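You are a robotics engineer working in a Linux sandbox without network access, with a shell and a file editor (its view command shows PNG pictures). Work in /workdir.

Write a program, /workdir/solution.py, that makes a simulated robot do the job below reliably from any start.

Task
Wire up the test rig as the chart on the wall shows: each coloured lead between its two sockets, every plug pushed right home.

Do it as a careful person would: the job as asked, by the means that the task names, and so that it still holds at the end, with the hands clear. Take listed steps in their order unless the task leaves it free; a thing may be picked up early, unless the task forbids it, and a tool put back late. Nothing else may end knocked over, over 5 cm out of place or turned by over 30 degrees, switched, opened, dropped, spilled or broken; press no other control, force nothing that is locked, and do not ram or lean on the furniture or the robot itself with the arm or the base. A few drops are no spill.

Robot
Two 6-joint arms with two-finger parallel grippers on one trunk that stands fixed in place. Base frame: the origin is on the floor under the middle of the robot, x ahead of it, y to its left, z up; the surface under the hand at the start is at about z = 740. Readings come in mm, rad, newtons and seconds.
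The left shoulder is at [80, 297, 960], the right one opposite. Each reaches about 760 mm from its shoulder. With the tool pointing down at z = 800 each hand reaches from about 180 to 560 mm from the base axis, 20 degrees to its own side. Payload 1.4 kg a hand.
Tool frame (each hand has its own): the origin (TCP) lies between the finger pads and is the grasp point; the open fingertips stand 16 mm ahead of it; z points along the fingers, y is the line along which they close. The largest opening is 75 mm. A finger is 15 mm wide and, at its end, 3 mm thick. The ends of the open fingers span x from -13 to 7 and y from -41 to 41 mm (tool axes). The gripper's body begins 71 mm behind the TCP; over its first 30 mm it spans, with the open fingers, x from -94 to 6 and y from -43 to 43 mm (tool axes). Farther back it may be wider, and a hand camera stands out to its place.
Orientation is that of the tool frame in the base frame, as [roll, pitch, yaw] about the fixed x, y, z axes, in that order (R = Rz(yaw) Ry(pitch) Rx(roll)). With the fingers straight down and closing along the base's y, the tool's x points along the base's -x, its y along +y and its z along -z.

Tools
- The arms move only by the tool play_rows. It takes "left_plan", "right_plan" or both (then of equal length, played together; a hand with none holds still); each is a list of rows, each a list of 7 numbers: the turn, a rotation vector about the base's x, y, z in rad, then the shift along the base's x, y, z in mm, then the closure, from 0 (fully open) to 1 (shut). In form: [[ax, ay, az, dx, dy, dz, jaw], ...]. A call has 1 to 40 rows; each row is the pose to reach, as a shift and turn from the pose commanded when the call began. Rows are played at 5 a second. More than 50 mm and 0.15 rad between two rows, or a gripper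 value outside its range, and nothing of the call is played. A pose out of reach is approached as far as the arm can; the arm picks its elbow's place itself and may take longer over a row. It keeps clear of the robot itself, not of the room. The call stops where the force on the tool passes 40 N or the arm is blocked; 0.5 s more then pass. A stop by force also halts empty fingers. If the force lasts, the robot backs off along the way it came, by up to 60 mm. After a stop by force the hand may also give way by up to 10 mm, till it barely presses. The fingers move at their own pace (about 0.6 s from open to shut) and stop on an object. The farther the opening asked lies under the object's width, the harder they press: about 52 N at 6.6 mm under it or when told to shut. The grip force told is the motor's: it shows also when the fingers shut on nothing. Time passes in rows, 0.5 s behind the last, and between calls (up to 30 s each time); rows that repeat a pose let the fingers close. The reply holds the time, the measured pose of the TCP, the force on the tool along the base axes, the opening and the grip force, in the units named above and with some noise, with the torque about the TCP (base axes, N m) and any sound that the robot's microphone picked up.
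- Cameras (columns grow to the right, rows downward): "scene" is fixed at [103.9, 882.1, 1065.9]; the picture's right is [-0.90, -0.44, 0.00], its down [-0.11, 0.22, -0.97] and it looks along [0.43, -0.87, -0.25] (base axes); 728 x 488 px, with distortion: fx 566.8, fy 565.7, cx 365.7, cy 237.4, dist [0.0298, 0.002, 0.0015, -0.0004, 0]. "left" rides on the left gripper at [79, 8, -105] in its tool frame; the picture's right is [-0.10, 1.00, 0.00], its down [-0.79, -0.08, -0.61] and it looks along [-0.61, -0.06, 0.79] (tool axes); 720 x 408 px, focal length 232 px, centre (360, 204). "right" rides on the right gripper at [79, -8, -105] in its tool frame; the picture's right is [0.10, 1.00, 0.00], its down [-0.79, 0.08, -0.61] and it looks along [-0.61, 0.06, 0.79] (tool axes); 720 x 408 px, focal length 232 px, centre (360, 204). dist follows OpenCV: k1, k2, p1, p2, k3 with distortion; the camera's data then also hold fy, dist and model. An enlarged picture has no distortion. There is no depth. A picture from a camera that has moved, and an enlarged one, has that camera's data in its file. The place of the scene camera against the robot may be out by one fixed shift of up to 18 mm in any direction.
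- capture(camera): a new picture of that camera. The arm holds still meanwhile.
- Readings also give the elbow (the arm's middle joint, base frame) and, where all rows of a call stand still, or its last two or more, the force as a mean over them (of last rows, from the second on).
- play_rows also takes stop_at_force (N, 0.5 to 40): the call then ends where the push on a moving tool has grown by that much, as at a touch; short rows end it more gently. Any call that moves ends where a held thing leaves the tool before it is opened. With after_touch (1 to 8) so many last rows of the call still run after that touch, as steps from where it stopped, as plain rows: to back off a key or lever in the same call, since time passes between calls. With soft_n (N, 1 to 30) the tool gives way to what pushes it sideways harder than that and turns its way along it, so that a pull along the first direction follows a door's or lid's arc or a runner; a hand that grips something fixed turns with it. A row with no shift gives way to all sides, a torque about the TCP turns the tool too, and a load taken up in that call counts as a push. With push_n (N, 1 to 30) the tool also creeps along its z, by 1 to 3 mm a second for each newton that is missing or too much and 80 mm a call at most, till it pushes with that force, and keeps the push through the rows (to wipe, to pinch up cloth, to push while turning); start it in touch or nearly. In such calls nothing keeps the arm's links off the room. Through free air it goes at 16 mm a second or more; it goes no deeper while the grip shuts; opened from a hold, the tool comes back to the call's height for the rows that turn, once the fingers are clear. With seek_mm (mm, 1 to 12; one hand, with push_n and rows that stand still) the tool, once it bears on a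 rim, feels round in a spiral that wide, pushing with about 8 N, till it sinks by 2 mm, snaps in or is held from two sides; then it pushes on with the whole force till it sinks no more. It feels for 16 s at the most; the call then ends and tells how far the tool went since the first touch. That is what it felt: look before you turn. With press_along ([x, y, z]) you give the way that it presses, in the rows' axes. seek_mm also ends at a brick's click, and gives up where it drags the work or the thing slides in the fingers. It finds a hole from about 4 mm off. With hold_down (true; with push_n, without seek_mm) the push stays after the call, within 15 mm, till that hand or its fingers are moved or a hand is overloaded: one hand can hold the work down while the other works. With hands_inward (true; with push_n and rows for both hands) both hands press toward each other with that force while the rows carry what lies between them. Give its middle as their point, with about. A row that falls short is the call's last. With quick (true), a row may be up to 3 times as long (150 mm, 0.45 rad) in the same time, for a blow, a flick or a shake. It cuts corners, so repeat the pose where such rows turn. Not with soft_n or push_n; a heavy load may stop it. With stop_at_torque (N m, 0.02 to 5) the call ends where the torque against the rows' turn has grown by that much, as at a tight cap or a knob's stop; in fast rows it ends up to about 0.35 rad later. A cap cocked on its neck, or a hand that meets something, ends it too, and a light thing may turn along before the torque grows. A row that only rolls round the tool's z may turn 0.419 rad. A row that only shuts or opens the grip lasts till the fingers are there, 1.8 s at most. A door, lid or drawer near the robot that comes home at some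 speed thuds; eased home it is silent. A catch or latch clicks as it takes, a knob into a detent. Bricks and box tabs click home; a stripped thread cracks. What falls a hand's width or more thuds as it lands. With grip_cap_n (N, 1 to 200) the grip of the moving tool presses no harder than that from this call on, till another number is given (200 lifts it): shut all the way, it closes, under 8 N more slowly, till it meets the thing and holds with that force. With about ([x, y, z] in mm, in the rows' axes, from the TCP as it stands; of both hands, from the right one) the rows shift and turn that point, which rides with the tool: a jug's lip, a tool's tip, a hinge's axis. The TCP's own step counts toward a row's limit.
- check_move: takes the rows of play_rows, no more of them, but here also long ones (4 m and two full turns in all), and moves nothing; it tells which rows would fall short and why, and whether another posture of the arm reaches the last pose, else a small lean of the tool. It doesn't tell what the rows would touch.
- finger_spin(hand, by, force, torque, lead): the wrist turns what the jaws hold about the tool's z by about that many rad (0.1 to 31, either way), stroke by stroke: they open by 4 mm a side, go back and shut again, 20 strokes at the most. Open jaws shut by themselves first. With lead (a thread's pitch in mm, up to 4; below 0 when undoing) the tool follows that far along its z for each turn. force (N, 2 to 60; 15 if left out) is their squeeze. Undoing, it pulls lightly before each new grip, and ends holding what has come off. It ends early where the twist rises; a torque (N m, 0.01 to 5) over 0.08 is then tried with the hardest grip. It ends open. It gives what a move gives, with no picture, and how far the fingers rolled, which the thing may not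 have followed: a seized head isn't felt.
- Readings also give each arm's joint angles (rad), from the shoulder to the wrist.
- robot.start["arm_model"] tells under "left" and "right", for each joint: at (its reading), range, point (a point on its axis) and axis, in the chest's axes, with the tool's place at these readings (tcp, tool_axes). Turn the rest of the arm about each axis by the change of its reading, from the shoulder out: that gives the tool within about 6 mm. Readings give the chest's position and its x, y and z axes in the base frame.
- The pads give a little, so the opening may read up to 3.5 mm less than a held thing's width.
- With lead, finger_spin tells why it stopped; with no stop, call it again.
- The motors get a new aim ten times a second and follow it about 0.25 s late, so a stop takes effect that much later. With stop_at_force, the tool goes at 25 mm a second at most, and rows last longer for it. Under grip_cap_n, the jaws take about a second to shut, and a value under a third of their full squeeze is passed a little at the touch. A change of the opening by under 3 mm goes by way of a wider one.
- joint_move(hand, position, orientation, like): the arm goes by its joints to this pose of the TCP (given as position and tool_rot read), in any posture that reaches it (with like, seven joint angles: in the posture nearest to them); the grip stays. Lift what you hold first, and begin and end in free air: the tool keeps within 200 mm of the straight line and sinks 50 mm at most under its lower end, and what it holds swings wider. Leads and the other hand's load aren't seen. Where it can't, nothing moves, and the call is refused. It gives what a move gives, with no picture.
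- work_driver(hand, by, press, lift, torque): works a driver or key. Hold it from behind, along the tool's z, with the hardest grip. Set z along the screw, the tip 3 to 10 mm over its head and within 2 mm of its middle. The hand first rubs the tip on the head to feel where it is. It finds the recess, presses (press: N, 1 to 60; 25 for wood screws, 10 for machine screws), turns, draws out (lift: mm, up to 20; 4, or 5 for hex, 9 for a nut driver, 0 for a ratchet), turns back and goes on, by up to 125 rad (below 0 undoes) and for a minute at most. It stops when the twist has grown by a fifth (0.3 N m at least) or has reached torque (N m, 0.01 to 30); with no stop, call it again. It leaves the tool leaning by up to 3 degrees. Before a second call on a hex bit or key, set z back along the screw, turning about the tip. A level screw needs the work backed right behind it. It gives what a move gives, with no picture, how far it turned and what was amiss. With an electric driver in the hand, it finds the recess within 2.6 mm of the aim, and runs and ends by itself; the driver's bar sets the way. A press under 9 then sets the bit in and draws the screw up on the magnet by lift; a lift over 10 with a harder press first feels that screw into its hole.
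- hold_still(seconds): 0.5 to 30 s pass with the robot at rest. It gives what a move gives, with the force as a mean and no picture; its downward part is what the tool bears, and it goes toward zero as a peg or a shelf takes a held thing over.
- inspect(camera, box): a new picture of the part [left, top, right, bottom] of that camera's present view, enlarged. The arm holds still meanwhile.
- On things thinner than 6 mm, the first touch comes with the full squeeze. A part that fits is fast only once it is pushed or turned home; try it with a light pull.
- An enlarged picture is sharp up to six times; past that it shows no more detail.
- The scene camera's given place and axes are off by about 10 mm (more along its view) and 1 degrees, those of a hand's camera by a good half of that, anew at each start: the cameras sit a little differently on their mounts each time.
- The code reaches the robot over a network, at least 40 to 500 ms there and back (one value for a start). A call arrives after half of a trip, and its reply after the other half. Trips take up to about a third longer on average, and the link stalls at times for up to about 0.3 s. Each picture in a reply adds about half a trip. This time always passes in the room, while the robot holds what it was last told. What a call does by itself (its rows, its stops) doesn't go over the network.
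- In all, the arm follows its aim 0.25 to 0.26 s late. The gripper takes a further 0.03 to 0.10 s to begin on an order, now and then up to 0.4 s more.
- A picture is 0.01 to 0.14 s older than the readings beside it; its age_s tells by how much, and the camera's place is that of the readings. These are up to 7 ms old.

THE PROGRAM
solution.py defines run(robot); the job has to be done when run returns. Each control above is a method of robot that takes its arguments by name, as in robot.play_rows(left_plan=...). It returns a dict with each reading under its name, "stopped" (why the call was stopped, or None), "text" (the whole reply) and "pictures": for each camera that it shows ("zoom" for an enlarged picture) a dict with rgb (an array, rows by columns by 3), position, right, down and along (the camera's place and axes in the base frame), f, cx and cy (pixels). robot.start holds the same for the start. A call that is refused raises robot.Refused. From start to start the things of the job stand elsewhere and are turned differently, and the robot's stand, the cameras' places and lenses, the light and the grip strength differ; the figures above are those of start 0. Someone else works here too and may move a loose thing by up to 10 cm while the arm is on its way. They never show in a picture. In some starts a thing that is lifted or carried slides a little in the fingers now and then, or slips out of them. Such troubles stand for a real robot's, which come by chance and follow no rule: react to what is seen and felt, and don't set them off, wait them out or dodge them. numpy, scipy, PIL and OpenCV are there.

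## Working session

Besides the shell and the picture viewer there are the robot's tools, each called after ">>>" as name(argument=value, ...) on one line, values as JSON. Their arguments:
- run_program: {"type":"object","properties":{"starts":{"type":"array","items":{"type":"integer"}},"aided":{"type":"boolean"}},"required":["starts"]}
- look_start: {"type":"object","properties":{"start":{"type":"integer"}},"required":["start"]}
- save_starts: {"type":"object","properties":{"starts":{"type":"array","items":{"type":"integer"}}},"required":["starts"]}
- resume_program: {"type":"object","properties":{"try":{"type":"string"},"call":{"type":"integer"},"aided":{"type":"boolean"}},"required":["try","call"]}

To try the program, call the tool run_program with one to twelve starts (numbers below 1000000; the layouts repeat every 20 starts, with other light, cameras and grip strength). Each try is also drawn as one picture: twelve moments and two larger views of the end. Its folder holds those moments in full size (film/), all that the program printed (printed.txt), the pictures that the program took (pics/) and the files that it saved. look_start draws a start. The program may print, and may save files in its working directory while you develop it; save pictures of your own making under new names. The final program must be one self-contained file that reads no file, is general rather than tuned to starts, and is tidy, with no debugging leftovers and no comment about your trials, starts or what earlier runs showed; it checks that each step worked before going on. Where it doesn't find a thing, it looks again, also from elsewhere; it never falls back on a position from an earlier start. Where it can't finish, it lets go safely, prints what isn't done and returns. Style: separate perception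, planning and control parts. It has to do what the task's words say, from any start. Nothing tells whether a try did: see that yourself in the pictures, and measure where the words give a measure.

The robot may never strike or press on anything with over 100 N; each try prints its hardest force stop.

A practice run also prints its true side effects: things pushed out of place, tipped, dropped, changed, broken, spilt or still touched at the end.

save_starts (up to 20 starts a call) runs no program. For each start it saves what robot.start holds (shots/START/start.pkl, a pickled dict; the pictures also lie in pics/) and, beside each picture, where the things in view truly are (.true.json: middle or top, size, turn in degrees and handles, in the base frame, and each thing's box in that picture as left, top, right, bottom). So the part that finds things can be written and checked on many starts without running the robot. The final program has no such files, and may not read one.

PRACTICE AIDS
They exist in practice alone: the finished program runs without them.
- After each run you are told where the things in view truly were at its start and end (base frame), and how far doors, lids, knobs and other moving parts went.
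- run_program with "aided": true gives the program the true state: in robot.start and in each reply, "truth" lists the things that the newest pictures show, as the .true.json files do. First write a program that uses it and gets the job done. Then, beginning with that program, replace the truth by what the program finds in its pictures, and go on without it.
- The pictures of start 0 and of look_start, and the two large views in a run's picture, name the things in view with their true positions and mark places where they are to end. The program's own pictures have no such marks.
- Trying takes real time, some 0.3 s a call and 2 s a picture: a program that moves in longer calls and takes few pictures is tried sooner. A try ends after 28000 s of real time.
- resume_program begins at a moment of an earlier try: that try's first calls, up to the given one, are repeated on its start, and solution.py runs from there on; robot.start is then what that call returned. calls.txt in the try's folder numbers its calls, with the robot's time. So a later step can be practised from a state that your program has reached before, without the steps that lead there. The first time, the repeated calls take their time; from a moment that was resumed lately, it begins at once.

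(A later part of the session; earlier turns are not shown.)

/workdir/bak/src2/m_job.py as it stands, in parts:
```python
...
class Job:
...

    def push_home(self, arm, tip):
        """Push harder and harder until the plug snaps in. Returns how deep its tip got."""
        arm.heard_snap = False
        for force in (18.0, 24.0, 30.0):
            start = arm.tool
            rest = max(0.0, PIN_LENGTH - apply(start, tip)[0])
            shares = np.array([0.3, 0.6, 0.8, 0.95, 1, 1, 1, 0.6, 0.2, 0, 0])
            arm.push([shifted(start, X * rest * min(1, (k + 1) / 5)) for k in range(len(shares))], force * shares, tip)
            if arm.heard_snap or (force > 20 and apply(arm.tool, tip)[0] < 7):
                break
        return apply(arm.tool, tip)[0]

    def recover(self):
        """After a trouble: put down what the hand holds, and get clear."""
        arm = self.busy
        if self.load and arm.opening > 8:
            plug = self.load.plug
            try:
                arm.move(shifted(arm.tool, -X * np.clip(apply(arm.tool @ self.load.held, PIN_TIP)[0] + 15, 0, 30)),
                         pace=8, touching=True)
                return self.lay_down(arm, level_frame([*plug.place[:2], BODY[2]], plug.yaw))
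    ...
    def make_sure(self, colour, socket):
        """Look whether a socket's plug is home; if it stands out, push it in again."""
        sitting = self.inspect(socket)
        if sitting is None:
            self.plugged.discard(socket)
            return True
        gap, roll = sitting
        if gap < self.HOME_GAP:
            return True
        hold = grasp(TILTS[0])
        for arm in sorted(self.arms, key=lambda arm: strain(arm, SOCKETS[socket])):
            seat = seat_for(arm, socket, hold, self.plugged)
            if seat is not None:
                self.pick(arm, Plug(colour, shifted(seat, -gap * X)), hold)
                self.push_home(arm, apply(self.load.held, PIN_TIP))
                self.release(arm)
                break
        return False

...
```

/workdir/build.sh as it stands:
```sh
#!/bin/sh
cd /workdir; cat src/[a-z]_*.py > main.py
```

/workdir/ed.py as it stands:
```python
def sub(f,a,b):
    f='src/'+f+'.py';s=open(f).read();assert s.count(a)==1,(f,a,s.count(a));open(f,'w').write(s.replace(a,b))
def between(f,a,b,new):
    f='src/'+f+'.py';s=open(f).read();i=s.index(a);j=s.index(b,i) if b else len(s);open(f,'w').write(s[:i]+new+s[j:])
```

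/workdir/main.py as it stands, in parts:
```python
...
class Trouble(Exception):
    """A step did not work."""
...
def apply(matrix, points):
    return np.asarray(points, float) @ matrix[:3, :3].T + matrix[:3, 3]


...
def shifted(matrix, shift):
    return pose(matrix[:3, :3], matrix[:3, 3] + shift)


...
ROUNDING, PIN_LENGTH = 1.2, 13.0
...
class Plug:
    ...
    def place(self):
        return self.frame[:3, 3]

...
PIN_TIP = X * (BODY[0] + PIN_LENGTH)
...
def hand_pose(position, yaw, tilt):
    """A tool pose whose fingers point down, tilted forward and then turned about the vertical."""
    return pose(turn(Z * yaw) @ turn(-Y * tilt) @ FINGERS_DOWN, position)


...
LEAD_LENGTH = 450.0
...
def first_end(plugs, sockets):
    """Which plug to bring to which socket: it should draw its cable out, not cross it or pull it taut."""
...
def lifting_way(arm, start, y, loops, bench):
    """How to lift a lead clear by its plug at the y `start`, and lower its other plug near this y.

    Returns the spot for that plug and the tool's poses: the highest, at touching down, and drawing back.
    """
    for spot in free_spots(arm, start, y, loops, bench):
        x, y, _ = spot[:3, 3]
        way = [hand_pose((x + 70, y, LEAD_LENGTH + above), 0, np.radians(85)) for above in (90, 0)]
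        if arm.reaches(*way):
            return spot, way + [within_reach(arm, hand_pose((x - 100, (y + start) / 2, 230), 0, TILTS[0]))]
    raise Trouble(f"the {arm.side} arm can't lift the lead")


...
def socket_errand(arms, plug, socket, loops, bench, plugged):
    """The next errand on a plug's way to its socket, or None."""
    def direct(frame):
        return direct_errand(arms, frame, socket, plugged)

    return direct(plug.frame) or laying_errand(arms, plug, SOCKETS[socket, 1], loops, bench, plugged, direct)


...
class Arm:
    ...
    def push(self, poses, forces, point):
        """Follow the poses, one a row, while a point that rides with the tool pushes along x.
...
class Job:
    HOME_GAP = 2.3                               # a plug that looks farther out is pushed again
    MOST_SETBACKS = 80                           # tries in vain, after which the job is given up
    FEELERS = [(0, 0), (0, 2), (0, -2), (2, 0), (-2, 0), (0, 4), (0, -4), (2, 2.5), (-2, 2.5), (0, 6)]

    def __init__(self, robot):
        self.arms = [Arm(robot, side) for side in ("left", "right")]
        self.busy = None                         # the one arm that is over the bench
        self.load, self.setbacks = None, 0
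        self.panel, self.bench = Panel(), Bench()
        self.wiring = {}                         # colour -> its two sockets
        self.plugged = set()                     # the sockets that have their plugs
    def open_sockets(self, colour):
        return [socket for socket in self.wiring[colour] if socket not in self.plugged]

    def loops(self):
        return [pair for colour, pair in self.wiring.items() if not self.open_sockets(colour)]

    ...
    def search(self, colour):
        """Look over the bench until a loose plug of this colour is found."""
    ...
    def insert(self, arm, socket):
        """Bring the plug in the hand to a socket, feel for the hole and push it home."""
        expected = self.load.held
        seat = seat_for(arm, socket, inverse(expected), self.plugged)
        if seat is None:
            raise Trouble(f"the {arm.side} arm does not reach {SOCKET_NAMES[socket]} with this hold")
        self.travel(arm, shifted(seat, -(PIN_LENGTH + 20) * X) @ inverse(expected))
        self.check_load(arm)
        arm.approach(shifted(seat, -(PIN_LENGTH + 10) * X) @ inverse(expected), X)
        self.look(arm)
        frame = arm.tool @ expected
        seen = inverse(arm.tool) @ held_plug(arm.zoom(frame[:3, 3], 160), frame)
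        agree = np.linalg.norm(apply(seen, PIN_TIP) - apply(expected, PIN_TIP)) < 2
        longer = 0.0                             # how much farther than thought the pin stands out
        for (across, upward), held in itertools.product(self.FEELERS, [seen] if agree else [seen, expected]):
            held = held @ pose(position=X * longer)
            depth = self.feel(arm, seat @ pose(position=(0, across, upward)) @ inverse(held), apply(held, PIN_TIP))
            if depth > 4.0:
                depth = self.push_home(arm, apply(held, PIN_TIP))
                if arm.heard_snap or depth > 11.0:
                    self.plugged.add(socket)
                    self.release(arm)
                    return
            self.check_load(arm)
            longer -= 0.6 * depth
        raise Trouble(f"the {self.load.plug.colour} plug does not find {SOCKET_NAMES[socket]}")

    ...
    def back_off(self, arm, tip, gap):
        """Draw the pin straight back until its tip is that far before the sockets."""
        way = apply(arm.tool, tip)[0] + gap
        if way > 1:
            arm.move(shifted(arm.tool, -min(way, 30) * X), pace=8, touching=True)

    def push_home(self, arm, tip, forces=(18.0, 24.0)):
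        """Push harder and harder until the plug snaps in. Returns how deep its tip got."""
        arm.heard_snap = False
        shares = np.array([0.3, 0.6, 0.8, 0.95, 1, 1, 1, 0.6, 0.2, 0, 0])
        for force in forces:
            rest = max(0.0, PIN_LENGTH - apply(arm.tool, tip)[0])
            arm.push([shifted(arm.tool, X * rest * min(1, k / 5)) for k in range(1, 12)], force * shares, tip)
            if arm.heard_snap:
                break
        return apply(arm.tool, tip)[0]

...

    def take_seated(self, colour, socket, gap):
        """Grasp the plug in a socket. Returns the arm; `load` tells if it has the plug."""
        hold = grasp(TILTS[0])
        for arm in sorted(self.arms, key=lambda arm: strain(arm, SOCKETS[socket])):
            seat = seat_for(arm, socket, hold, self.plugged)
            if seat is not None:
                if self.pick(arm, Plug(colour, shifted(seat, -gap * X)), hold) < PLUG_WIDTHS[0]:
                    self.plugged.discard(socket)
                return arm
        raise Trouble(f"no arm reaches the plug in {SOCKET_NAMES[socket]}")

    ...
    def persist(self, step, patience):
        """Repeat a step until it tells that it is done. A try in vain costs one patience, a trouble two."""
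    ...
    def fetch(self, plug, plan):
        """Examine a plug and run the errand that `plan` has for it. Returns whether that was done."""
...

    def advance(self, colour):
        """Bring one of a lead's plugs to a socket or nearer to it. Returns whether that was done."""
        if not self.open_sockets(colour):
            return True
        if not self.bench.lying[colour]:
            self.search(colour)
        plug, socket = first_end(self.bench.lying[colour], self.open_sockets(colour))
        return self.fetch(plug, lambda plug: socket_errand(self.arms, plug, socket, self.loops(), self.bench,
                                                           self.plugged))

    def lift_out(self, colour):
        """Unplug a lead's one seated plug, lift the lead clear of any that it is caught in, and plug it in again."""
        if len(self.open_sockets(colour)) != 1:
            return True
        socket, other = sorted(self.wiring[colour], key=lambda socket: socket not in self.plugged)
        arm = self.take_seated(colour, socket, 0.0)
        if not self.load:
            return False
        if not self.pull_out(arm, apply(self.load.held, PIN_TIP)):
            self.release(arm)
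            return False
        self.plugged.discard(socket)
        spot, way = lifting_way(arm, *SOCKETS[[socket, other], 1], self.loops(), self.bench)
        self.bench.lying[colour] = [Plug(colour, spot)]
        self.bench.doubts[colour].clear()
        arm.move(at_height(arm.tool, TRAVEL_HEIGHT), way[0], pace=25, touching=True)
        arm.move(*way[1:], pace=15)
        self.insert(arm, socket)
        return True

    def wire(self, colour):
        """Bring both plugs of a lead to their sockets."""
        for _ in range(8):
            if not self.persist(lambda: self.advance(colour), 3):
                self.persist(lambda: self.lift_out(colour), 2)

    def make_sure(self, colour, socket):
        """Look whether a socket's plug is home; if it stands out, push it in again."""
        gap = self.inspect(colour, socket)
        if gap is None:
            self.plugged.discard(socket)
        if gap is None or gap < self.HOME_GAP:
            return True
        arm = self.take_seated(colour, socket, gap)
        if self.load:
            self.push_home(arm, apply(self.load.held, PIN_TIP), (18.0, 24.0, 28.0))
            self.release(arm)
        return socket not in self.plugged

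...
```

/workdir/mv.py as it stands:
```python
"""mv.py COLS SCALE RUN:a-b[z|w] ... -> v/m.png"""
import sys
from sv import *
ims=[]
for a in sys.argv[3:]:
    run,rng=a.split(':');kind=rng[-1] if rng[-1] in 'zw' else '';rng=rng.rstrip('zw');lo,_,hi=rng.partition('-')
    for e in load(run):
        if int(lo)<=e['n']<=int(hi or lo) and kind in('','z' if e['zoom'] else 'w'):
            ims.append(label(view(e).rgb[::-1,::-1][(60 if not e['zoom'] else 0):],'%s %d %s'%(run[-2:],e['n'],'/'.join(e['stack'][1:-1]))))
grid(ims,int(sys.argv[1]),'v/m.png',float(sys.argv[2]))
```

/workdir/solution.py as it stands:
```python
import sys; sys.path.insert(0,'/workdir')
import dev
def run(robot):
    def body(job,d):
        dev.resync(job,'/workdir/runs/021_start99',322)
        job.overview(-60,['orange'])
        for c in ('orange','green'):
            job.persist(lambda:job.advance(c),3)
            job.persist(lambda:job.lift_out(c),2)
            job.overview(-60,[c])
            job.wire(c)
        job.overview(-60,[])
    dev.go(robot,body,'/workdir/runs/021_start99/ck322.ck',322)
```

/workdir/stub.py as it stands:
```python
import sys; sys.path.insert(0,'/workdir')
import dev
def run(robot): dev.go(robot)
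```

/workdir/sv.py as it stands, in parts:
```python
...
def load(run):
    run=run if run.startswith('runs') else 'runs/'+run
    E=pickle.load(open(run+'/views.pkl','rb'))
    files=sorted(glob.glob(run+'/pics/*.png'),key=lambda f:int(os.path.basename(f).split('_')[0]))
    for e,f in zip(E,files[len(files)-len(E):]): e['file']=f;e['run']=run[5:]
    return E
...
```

```bash
cd /workdir && grep -v "^left_\|^right_" runs/021_start97/trace.txt | grep -B8 -A6 "STOP" | cut -c1-200; grep -v "^left_\|^right_" runs/021_start79/trace.txt | awk '($1+0>=230 && $1+0<=275) || ($1+0>=325 && $1+0<=380)' | cut -c1-200; head -8 runs/021_start79/trace.txt | cut -c1-150
```

```text
28 52s RIG [500.3 182.7 737.6  -0.4] [493.3 179.7 738.8  -0.7]
31 65s PLAN 15.5 {'green': 275}red {'yellow': -435, 'blue': -510}white black orange green yellow blue {'gre': [194, 152], 'red': [56, 98], 'whi': [-22, 18], 'bla': [-78, -102], 'ora': [-136, -180], 'y
41 90s   settle [2.7, 1.5, 0.9]
45 95s PICK left green (-117 195 6.0) yaw -9 pitch -0 share 0.91 held [ 0.2  0.2 -0.2] w 10.8 aside -1.0 hand 0.8 end 0.6
51 107s  LAID (-100 296 6.0) yaw 25 pitch 0
65 130s PICK left green (-120 155 6.0) yaw -28 pitch -0 share 0.98 held [ 1.8 -0.1 -0.2] w 10.8 aside -0.5 hand 0.2 end -1.0
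71 142s  LAID (-100 254 6.0) yaw 25 pitch 0
84 163s STOP ['straddle', 'sink'] stopped in row 6 (left hand): the force on the tool passed its limit at 40 N (the readings are from after the 
84 163s TROUBLE the left arm was stopped on its way
101 190s PICK left red (-119 97 6.0) yaw 4 pitch -0 share 0.94 held [-0.2  0.3 -0.3] w 10.8 aside 0.5 hand 1.0 end 1.0
105 196s  INSERT 0 roll 0 seen dz -1.4 pitch -0
108 206s   settle [0.9, 1.2, 0.7]
109 209s  push 8 [-4.1 -0.3 -0.6] -> [ 7.7 -0.2  0.1] w 10.8 
110 212s  push 18 [ 7.7 -0.2  0.1] -> [14.4  0.3  0. ] w 10.8 SNAP
243 485s PICK right white (-76 -28 6.0) yaw 72 pitch -0 share 0.95 held [-1.6  2.2 -0.2] w 11.0 aside 0.0 hand -1.7 end -1.3
247 493s  INSERT 15 roll 1 seen dz -0.0 pitch -0
251 506s   settle [1.6, 1.7, 1.3, 0.3]
252 509s  push 8 [-3.4 -0.2  0.3] -> [7.6 0.3 1.3] w 11.0 
253 513s  push 18 [7.6 0.3 1.3] -> [10.1  0.2  1.1] w 11.0 
254 517s  push 24 [10.1  0.2  1.1] -> [10.5  0.1  0.9] w 11.0 
257 524s  push 8 [-4.5 -0.5  1.9] -> [1.7 0.1 0.9] w 11.0 
262 538s   settle [1.2, 2.9, 1.5, 5.2]
263 541s  push 8 [-6.7 -1.1 -7.7] -> [ -6.   -1.7 -13.2] w 11.0 
263 541s TROUBLE the white plug swerves off its way
270 556s  LAID (-76 -28 6.0) yaw 72 pitch 0
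336 699s   settle [2.0, 1.2]
342 710s STRADDLE 24.0 fail aside -0.5 hand 2.9 end -1.0 sunk [ 7.7 -4.6  1.7]
349 722s STRADDLE 16.0 fail aside -0.5 hand 0.4 end -0.7 sunk [ 9.8 -5.2  0.9]
353 728s BLOCKED black (-49 -124 6.0) yaw -25 pitch 0 share 0.92 w 16.2 aside -0.5 hand 0.4 end -0.7
360 743s STOP ['next_lead', 'draw_out'] stopped in row 7 (left hand): the held thing left the tool; the commanded pose is now the measured one
360 743s TROUBLE the left arm was stopped on its way
374 768s   settle [1.5, 1.1]
378 774s PICK left black (-34 -73 6.0) yaw -9 pitch -0 share 0.78 held [3.3 0.1 0.2] w 10.7 aside 0.0 hand 1.0 end 2.1
28 55s RIG [506.8 185.2 736.2  -0.3] [494.6 190.2 738.    0.3]
31 67s PLAN 15.2 {'green': 275}red black {'yellow': -435, 'blue': -510}white orange green yellow blue {'gre': [176, 202], 'red': [72, 114], 'whi': [16
43 93s PICK left green (-115 202 6.0) yaw 32 pitch -0 share 0.98 held [-1.1  0.8 -0.2] w 10.7 aside 0.5 hand 0.2 end 0.4
49 104s  LAID (-100 296 6.0) yaw 25 pitch 0
60 126s   settle [1.7, 1.0]
64 132s PICK left green (-64 178 6.0) yaw 30 pitch -0 share 0.98 held [ 0.3 -0.5 -0.3] w 10.7 aside 0.5 hand -0.8 end 0.1
70 143s  LAID (-100 254 6.0) yaw 25 pitch 0
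84 169s   settle [2.2, 1.7]
```

```bash
cd /workdir && cat an9.py | head -30; grep -c "push 24" runs/018_*/trace.txt runs/02[01]_*/trace.txt | grep -v ":0" | sed 's/runs.//; s/.trace.txt//' | tr '\n' ' '; python3 an9.py 021_start79 left 333 349 | cut -c1-190; python3 an9.py 021_start97 left 79 85 | cut -c1-190
```

```text
import pickle,sys,numpy as np
from main import *
np.set_printoptions(precision=2,suppress=True,linewidth=200)
run='runs/'+sys.argv[1];side=sys.argv[2];L=pickle.load(open(run+'/log.pkl','rb'))
base=pickle.load(open('runs/'+sys.argv[5]+'/log.pkl','rb'))[:L[0]['n']+1 if L[0]['n'] else L[1]['n']] if len(sys.argv)>5 else L[:1]
L=base+L[1:];ch=Chain(L[0]['r'],side)
def tool(r): return pose(Rotation.from_euler('xyz',r[side+'_tool_rot']).as_matrix(),r[side+'_position'])
cmd=tool(L[0]['r']);q=ch.solve(cmd,ch.home);c0=q
for e in L[1:]:
    p=e['kw'].get(side+'_plan')
    if e['n']>int(sys.argv[4]): break
    if not p: continue
    rows=[nudged(cmd,np.roll(r[:6],3)) for r in p]
    cmd=rows[-1];q1=ch.solve(tool(e['r']),np.array(e['r'][side+'_joint angles'])[Chain.JOINTS])
    if e['r']['stopped']: cmd=tool(e['r'])
    if e['n']>=int(sys.argv[3]):
        print(e['n'],len(p),'dq',np.degrees(q1-q),'lead',np.degrees(ch.solve(cmd,q1)-q1))
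        if len(p)==5: print(np.degrees([ch.solve(r,q1)-q for r in rows]))
    q=q1
018_start48:1 018_start51:2 018_start67:1 020_start56:1 020_start58:1 020_start60:1 021_start77:1 021_start79:3 021_start89:1 334 12 dq [-11.19 -17.61  49.37 -51.38 -11.33 -33.52] lead [-0.48  1.23  0.62 -0.99 -0.62 -0.9 ]
335 11 dq [ 0.01  2.38  0.35 -3.43 -0.18 -0.28] lead [ 0.43  1.09  0.59 -0.67  0.7   0.94]
336 11 dq [ 0.38 -0.13  0.11  0.33  0.3   0.27] lead [ 0.3   1.09  0.46 -0.76  0.47  0.76]
337 3 dq [-0.18  0.01 -0.15  0.13 -0.22 -0.14] lead [ 0.11 -0.18 -0.4   0.04  0.15  0.08]
339 11 dq [ 0.33  0.07 -0.17 -0.02 -0.38  0.39] lead [ 0.26  1.12  0.68 -0.95 -0.48  0.8 ]
340 6 dq [-0.08  3.36 -0.09 -4.36  0.08  0.08] lead [-0.04  1.57  1.02 -0.66 -0.05 -0.15]
341 4 dq [-0.02  1.13  0.07 -2.05  0.11 -0.  ] lead [-0.09  1.6   0.6  -0.49 -0.08 -0.06]
342 5 dq [ 0.04 -3.7  -0.47  3.83  0.04  0.02] lead [-0.15 -1.52 -1.27  1.2  -0.01 -0.09]
[[-0.11 -1.97 -0.45  1.55  0.04 -0.07]
 [-0.11 -3.74 -1.6   3.4   0.04 -0.07]
 [-0.11 -4.7  -1.68  4.44  0.04 -0.07]
 [-0.11 -5.22 -1.74  5.03  0.04 -0.07]
 [-0.11 -5.22 -1.74  5.03  0.04 -0.07]]
343 4 dq [-0.23 -3.36  0.27  5.61 -0.15 -0.18] lead [-0.36 -1.43  0.62  0.79 -0.45 -0.92]
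344 11 dq [ 0.23  2.54  0.29 -3.1   0.19  0.22] lead [ 0.22  1.16  0.76 -1.07  0.48  0.6 ]
345 3 dq [-0.01 -0.01 -0.   -0.1  -0.04 -0.06] lead [-0.07 -0.12 -0.35 -0.03  0.04 -0.12]
347 6 dq [-0.05  3.63  0.13 -5.21 -0.08 -0.09] lead [-0.04  1.46  0.9  -0.09  0.08 -0.09]
348 4 dq [ 0.04  1.33 -0.02 -2.39  0.14  0.08] lead [-0.12  1.34  0.77 -0.2  -0.15 -0.26]
349 5 dq [-0.09 -3.69 -0.84  4.24 -0.08  0.01] lead [ 0.   -1.54 -0.79  0.54  0.08 -0.19]
[[-0.08 -1.95 -0.36  1.31 -0.   -0.18]
 [-0.08 -3.73 -1.5   3.15 -0.   -0.18]
 [-0.08 -4.7  -1.57  4.19 -0.   -0.18]
 [-0.08 -5.23 -1.63  4.78 -0.   -0.18]
 [-0.08 -5.23 -1.63  4.78 -0.   -0.18]]
80 10 dq [ 20.99  -0.21  21.52 -36.38  12.84  21.27] lead [-0.12  0.49  0.89 -0.92  0.66  0.83]
81 11 dq [-0.64  3.89  1.35 -6.1  -0.43 -0.1 ] lead [-0.22  0.79  0.51 -0.45 -0.57 -0.59]
82 3 dq [ 0.01 -0.03 -0.06  0.09  0.06  0.01] lead [-0.14 -0.29 -0.37  0.22  0.02  0.12]
84 6 dq [ 0.08  6.15  0.9  -5.95  0.07  0.13] lead [ 0.  0. -0.  0.  0. -0.]
85 6 dq [-0.54 -4.66 -6.88 11.1  -0.12 -0.36] lead [-0.28 -1.15 -1.12  1.   -0.84 -0.68]
```

```bash
cd /workdir && python3 mv.py 2 1 021_start97:73-84w 021_start79:338w && python3 -c "
from PIL import Image;print(Image.open('v/m.png').size)"
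```

```text
(1440, 1044)
```

View /workdir/v/m.png

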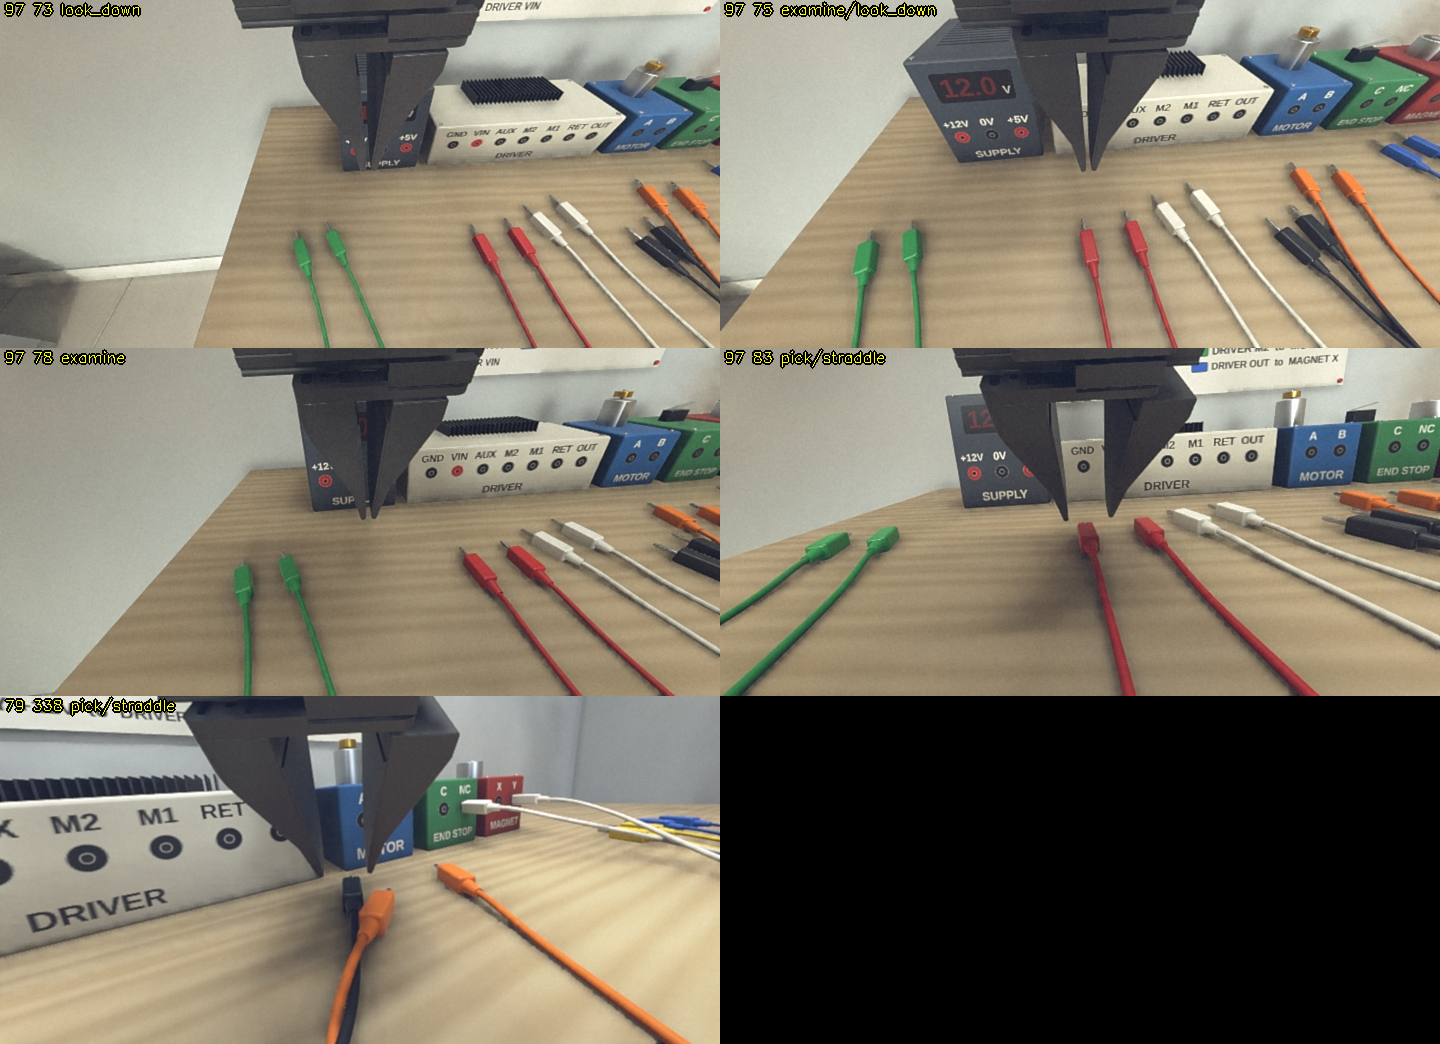

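```bash
cd /workdir && cat > /tmp/e4.py <<'E'
import sys; sys.path.insert(0,'/workdir')
from ed import *
sub('m_job','longer -= 0.6 * depth','longer -= 0.6 * min(depth, 3.0)')
between('m_job','    def push_home','    def take_seated','''    def push_home(self, arm, tip):
        """Push harder and harder until the plug snaps in. Returns how deep its tip got."""
        arm.heard_snap = False
        for force in (18.0, 24.0, 30.0):
            rest = max(0.0, PIN_LENGTH - apply(arm.tool, tip)[0])
            arm.push([shifted(arm.tool, X * rest * min(1, k / 5)) for k in range(1, 12)], force * self.SWELL, tip)
            if arm.heard_snap:
                break
        return apply(arm.tool, tip)[0]

    def pull_out(self, arm, tip):
        """Pull harder and harder until the plug leaves its socket. Returns whether it did."""
        for force in (12.0, 20.0, 28.0):
            arm.push([shifted(arm.tool, -X * min(k, 6)) for k in range(11)], -force * self.SWELL, tip)
            if apply(arm.tool, tip)[0] < 4:
                self.back_off(arm, tip, 15.0)
                return True
        return False

''')
sub('m_job','self.push_home(arm, apply(self.load.held, PIN_TIP), (18.0, 24.0, 28.0))','self.push_home(arm, apply(self.load.held, PIN_TIP))')
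sub('m_job','''    FEELERS =''','''    SWELL = np.array([0.3, 0.6, 0.8, 0.95, 1, 1, 1, 0.6, 0.2, 0, 0])      # a push's force, row by row
    FEELERS =''')
between('m_job','    def advance(','    def lift_out','''    def advance(self, colour, wary):
        """Bring one of a lead's plugs to a socket or nearer to it. Returns whether that was done.

        wary: leave a second plug alone if it hangs in the air, since other leads hold it there.
        """
        sockets = self.open_sockets(colour)
        if not sockets:
            return True
        if not self.bench.lying[colour]:
            self.search(colour)
        chosen, socket = first_end(self.bench.lying[colour], sockets)

        def plan(plug):
            if wary and len(sockets) == 1 and plug.place[2] > 16:
                raise Trouble(f"the {colour} plug hangs among other leads")
            return socket_errand(self.arms, plug, socket, self.loops(), self.bench, self.plugged)

        return self.fetch(chosen, plan)

''')
between('m_job','    def wire(self','    def make_sure','''    def wire(self, colour):
        """Bring both plugs of a lead to their sockets."""
        wary = True
        for _ in range(8):
            if not self.persist(lambda: self.advance(colour, wary), 3):
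                self.persist(lambda: self.lift_out(colour), 2)
                wary = not wary

''')
sub('g_plan','hand_pose((x + 70, y, LEAD_LENGTH + above)','hand_pose((x + 100, y, LEAD_LENGTH + above)')
sub('g_plan','hand_pose((x - 100, (y + start) / 2, 230)','hand_pose((x - 70, (y + start) / 2, 230)')
E
python3 /tmp/e4.py && ./build.sh && cp stub.py solution.py && python3 -c "import dev" && awk 'length>120{print FILENAME": "FNR}' src/*.py
```

```text
src/m_job.py: 422
```

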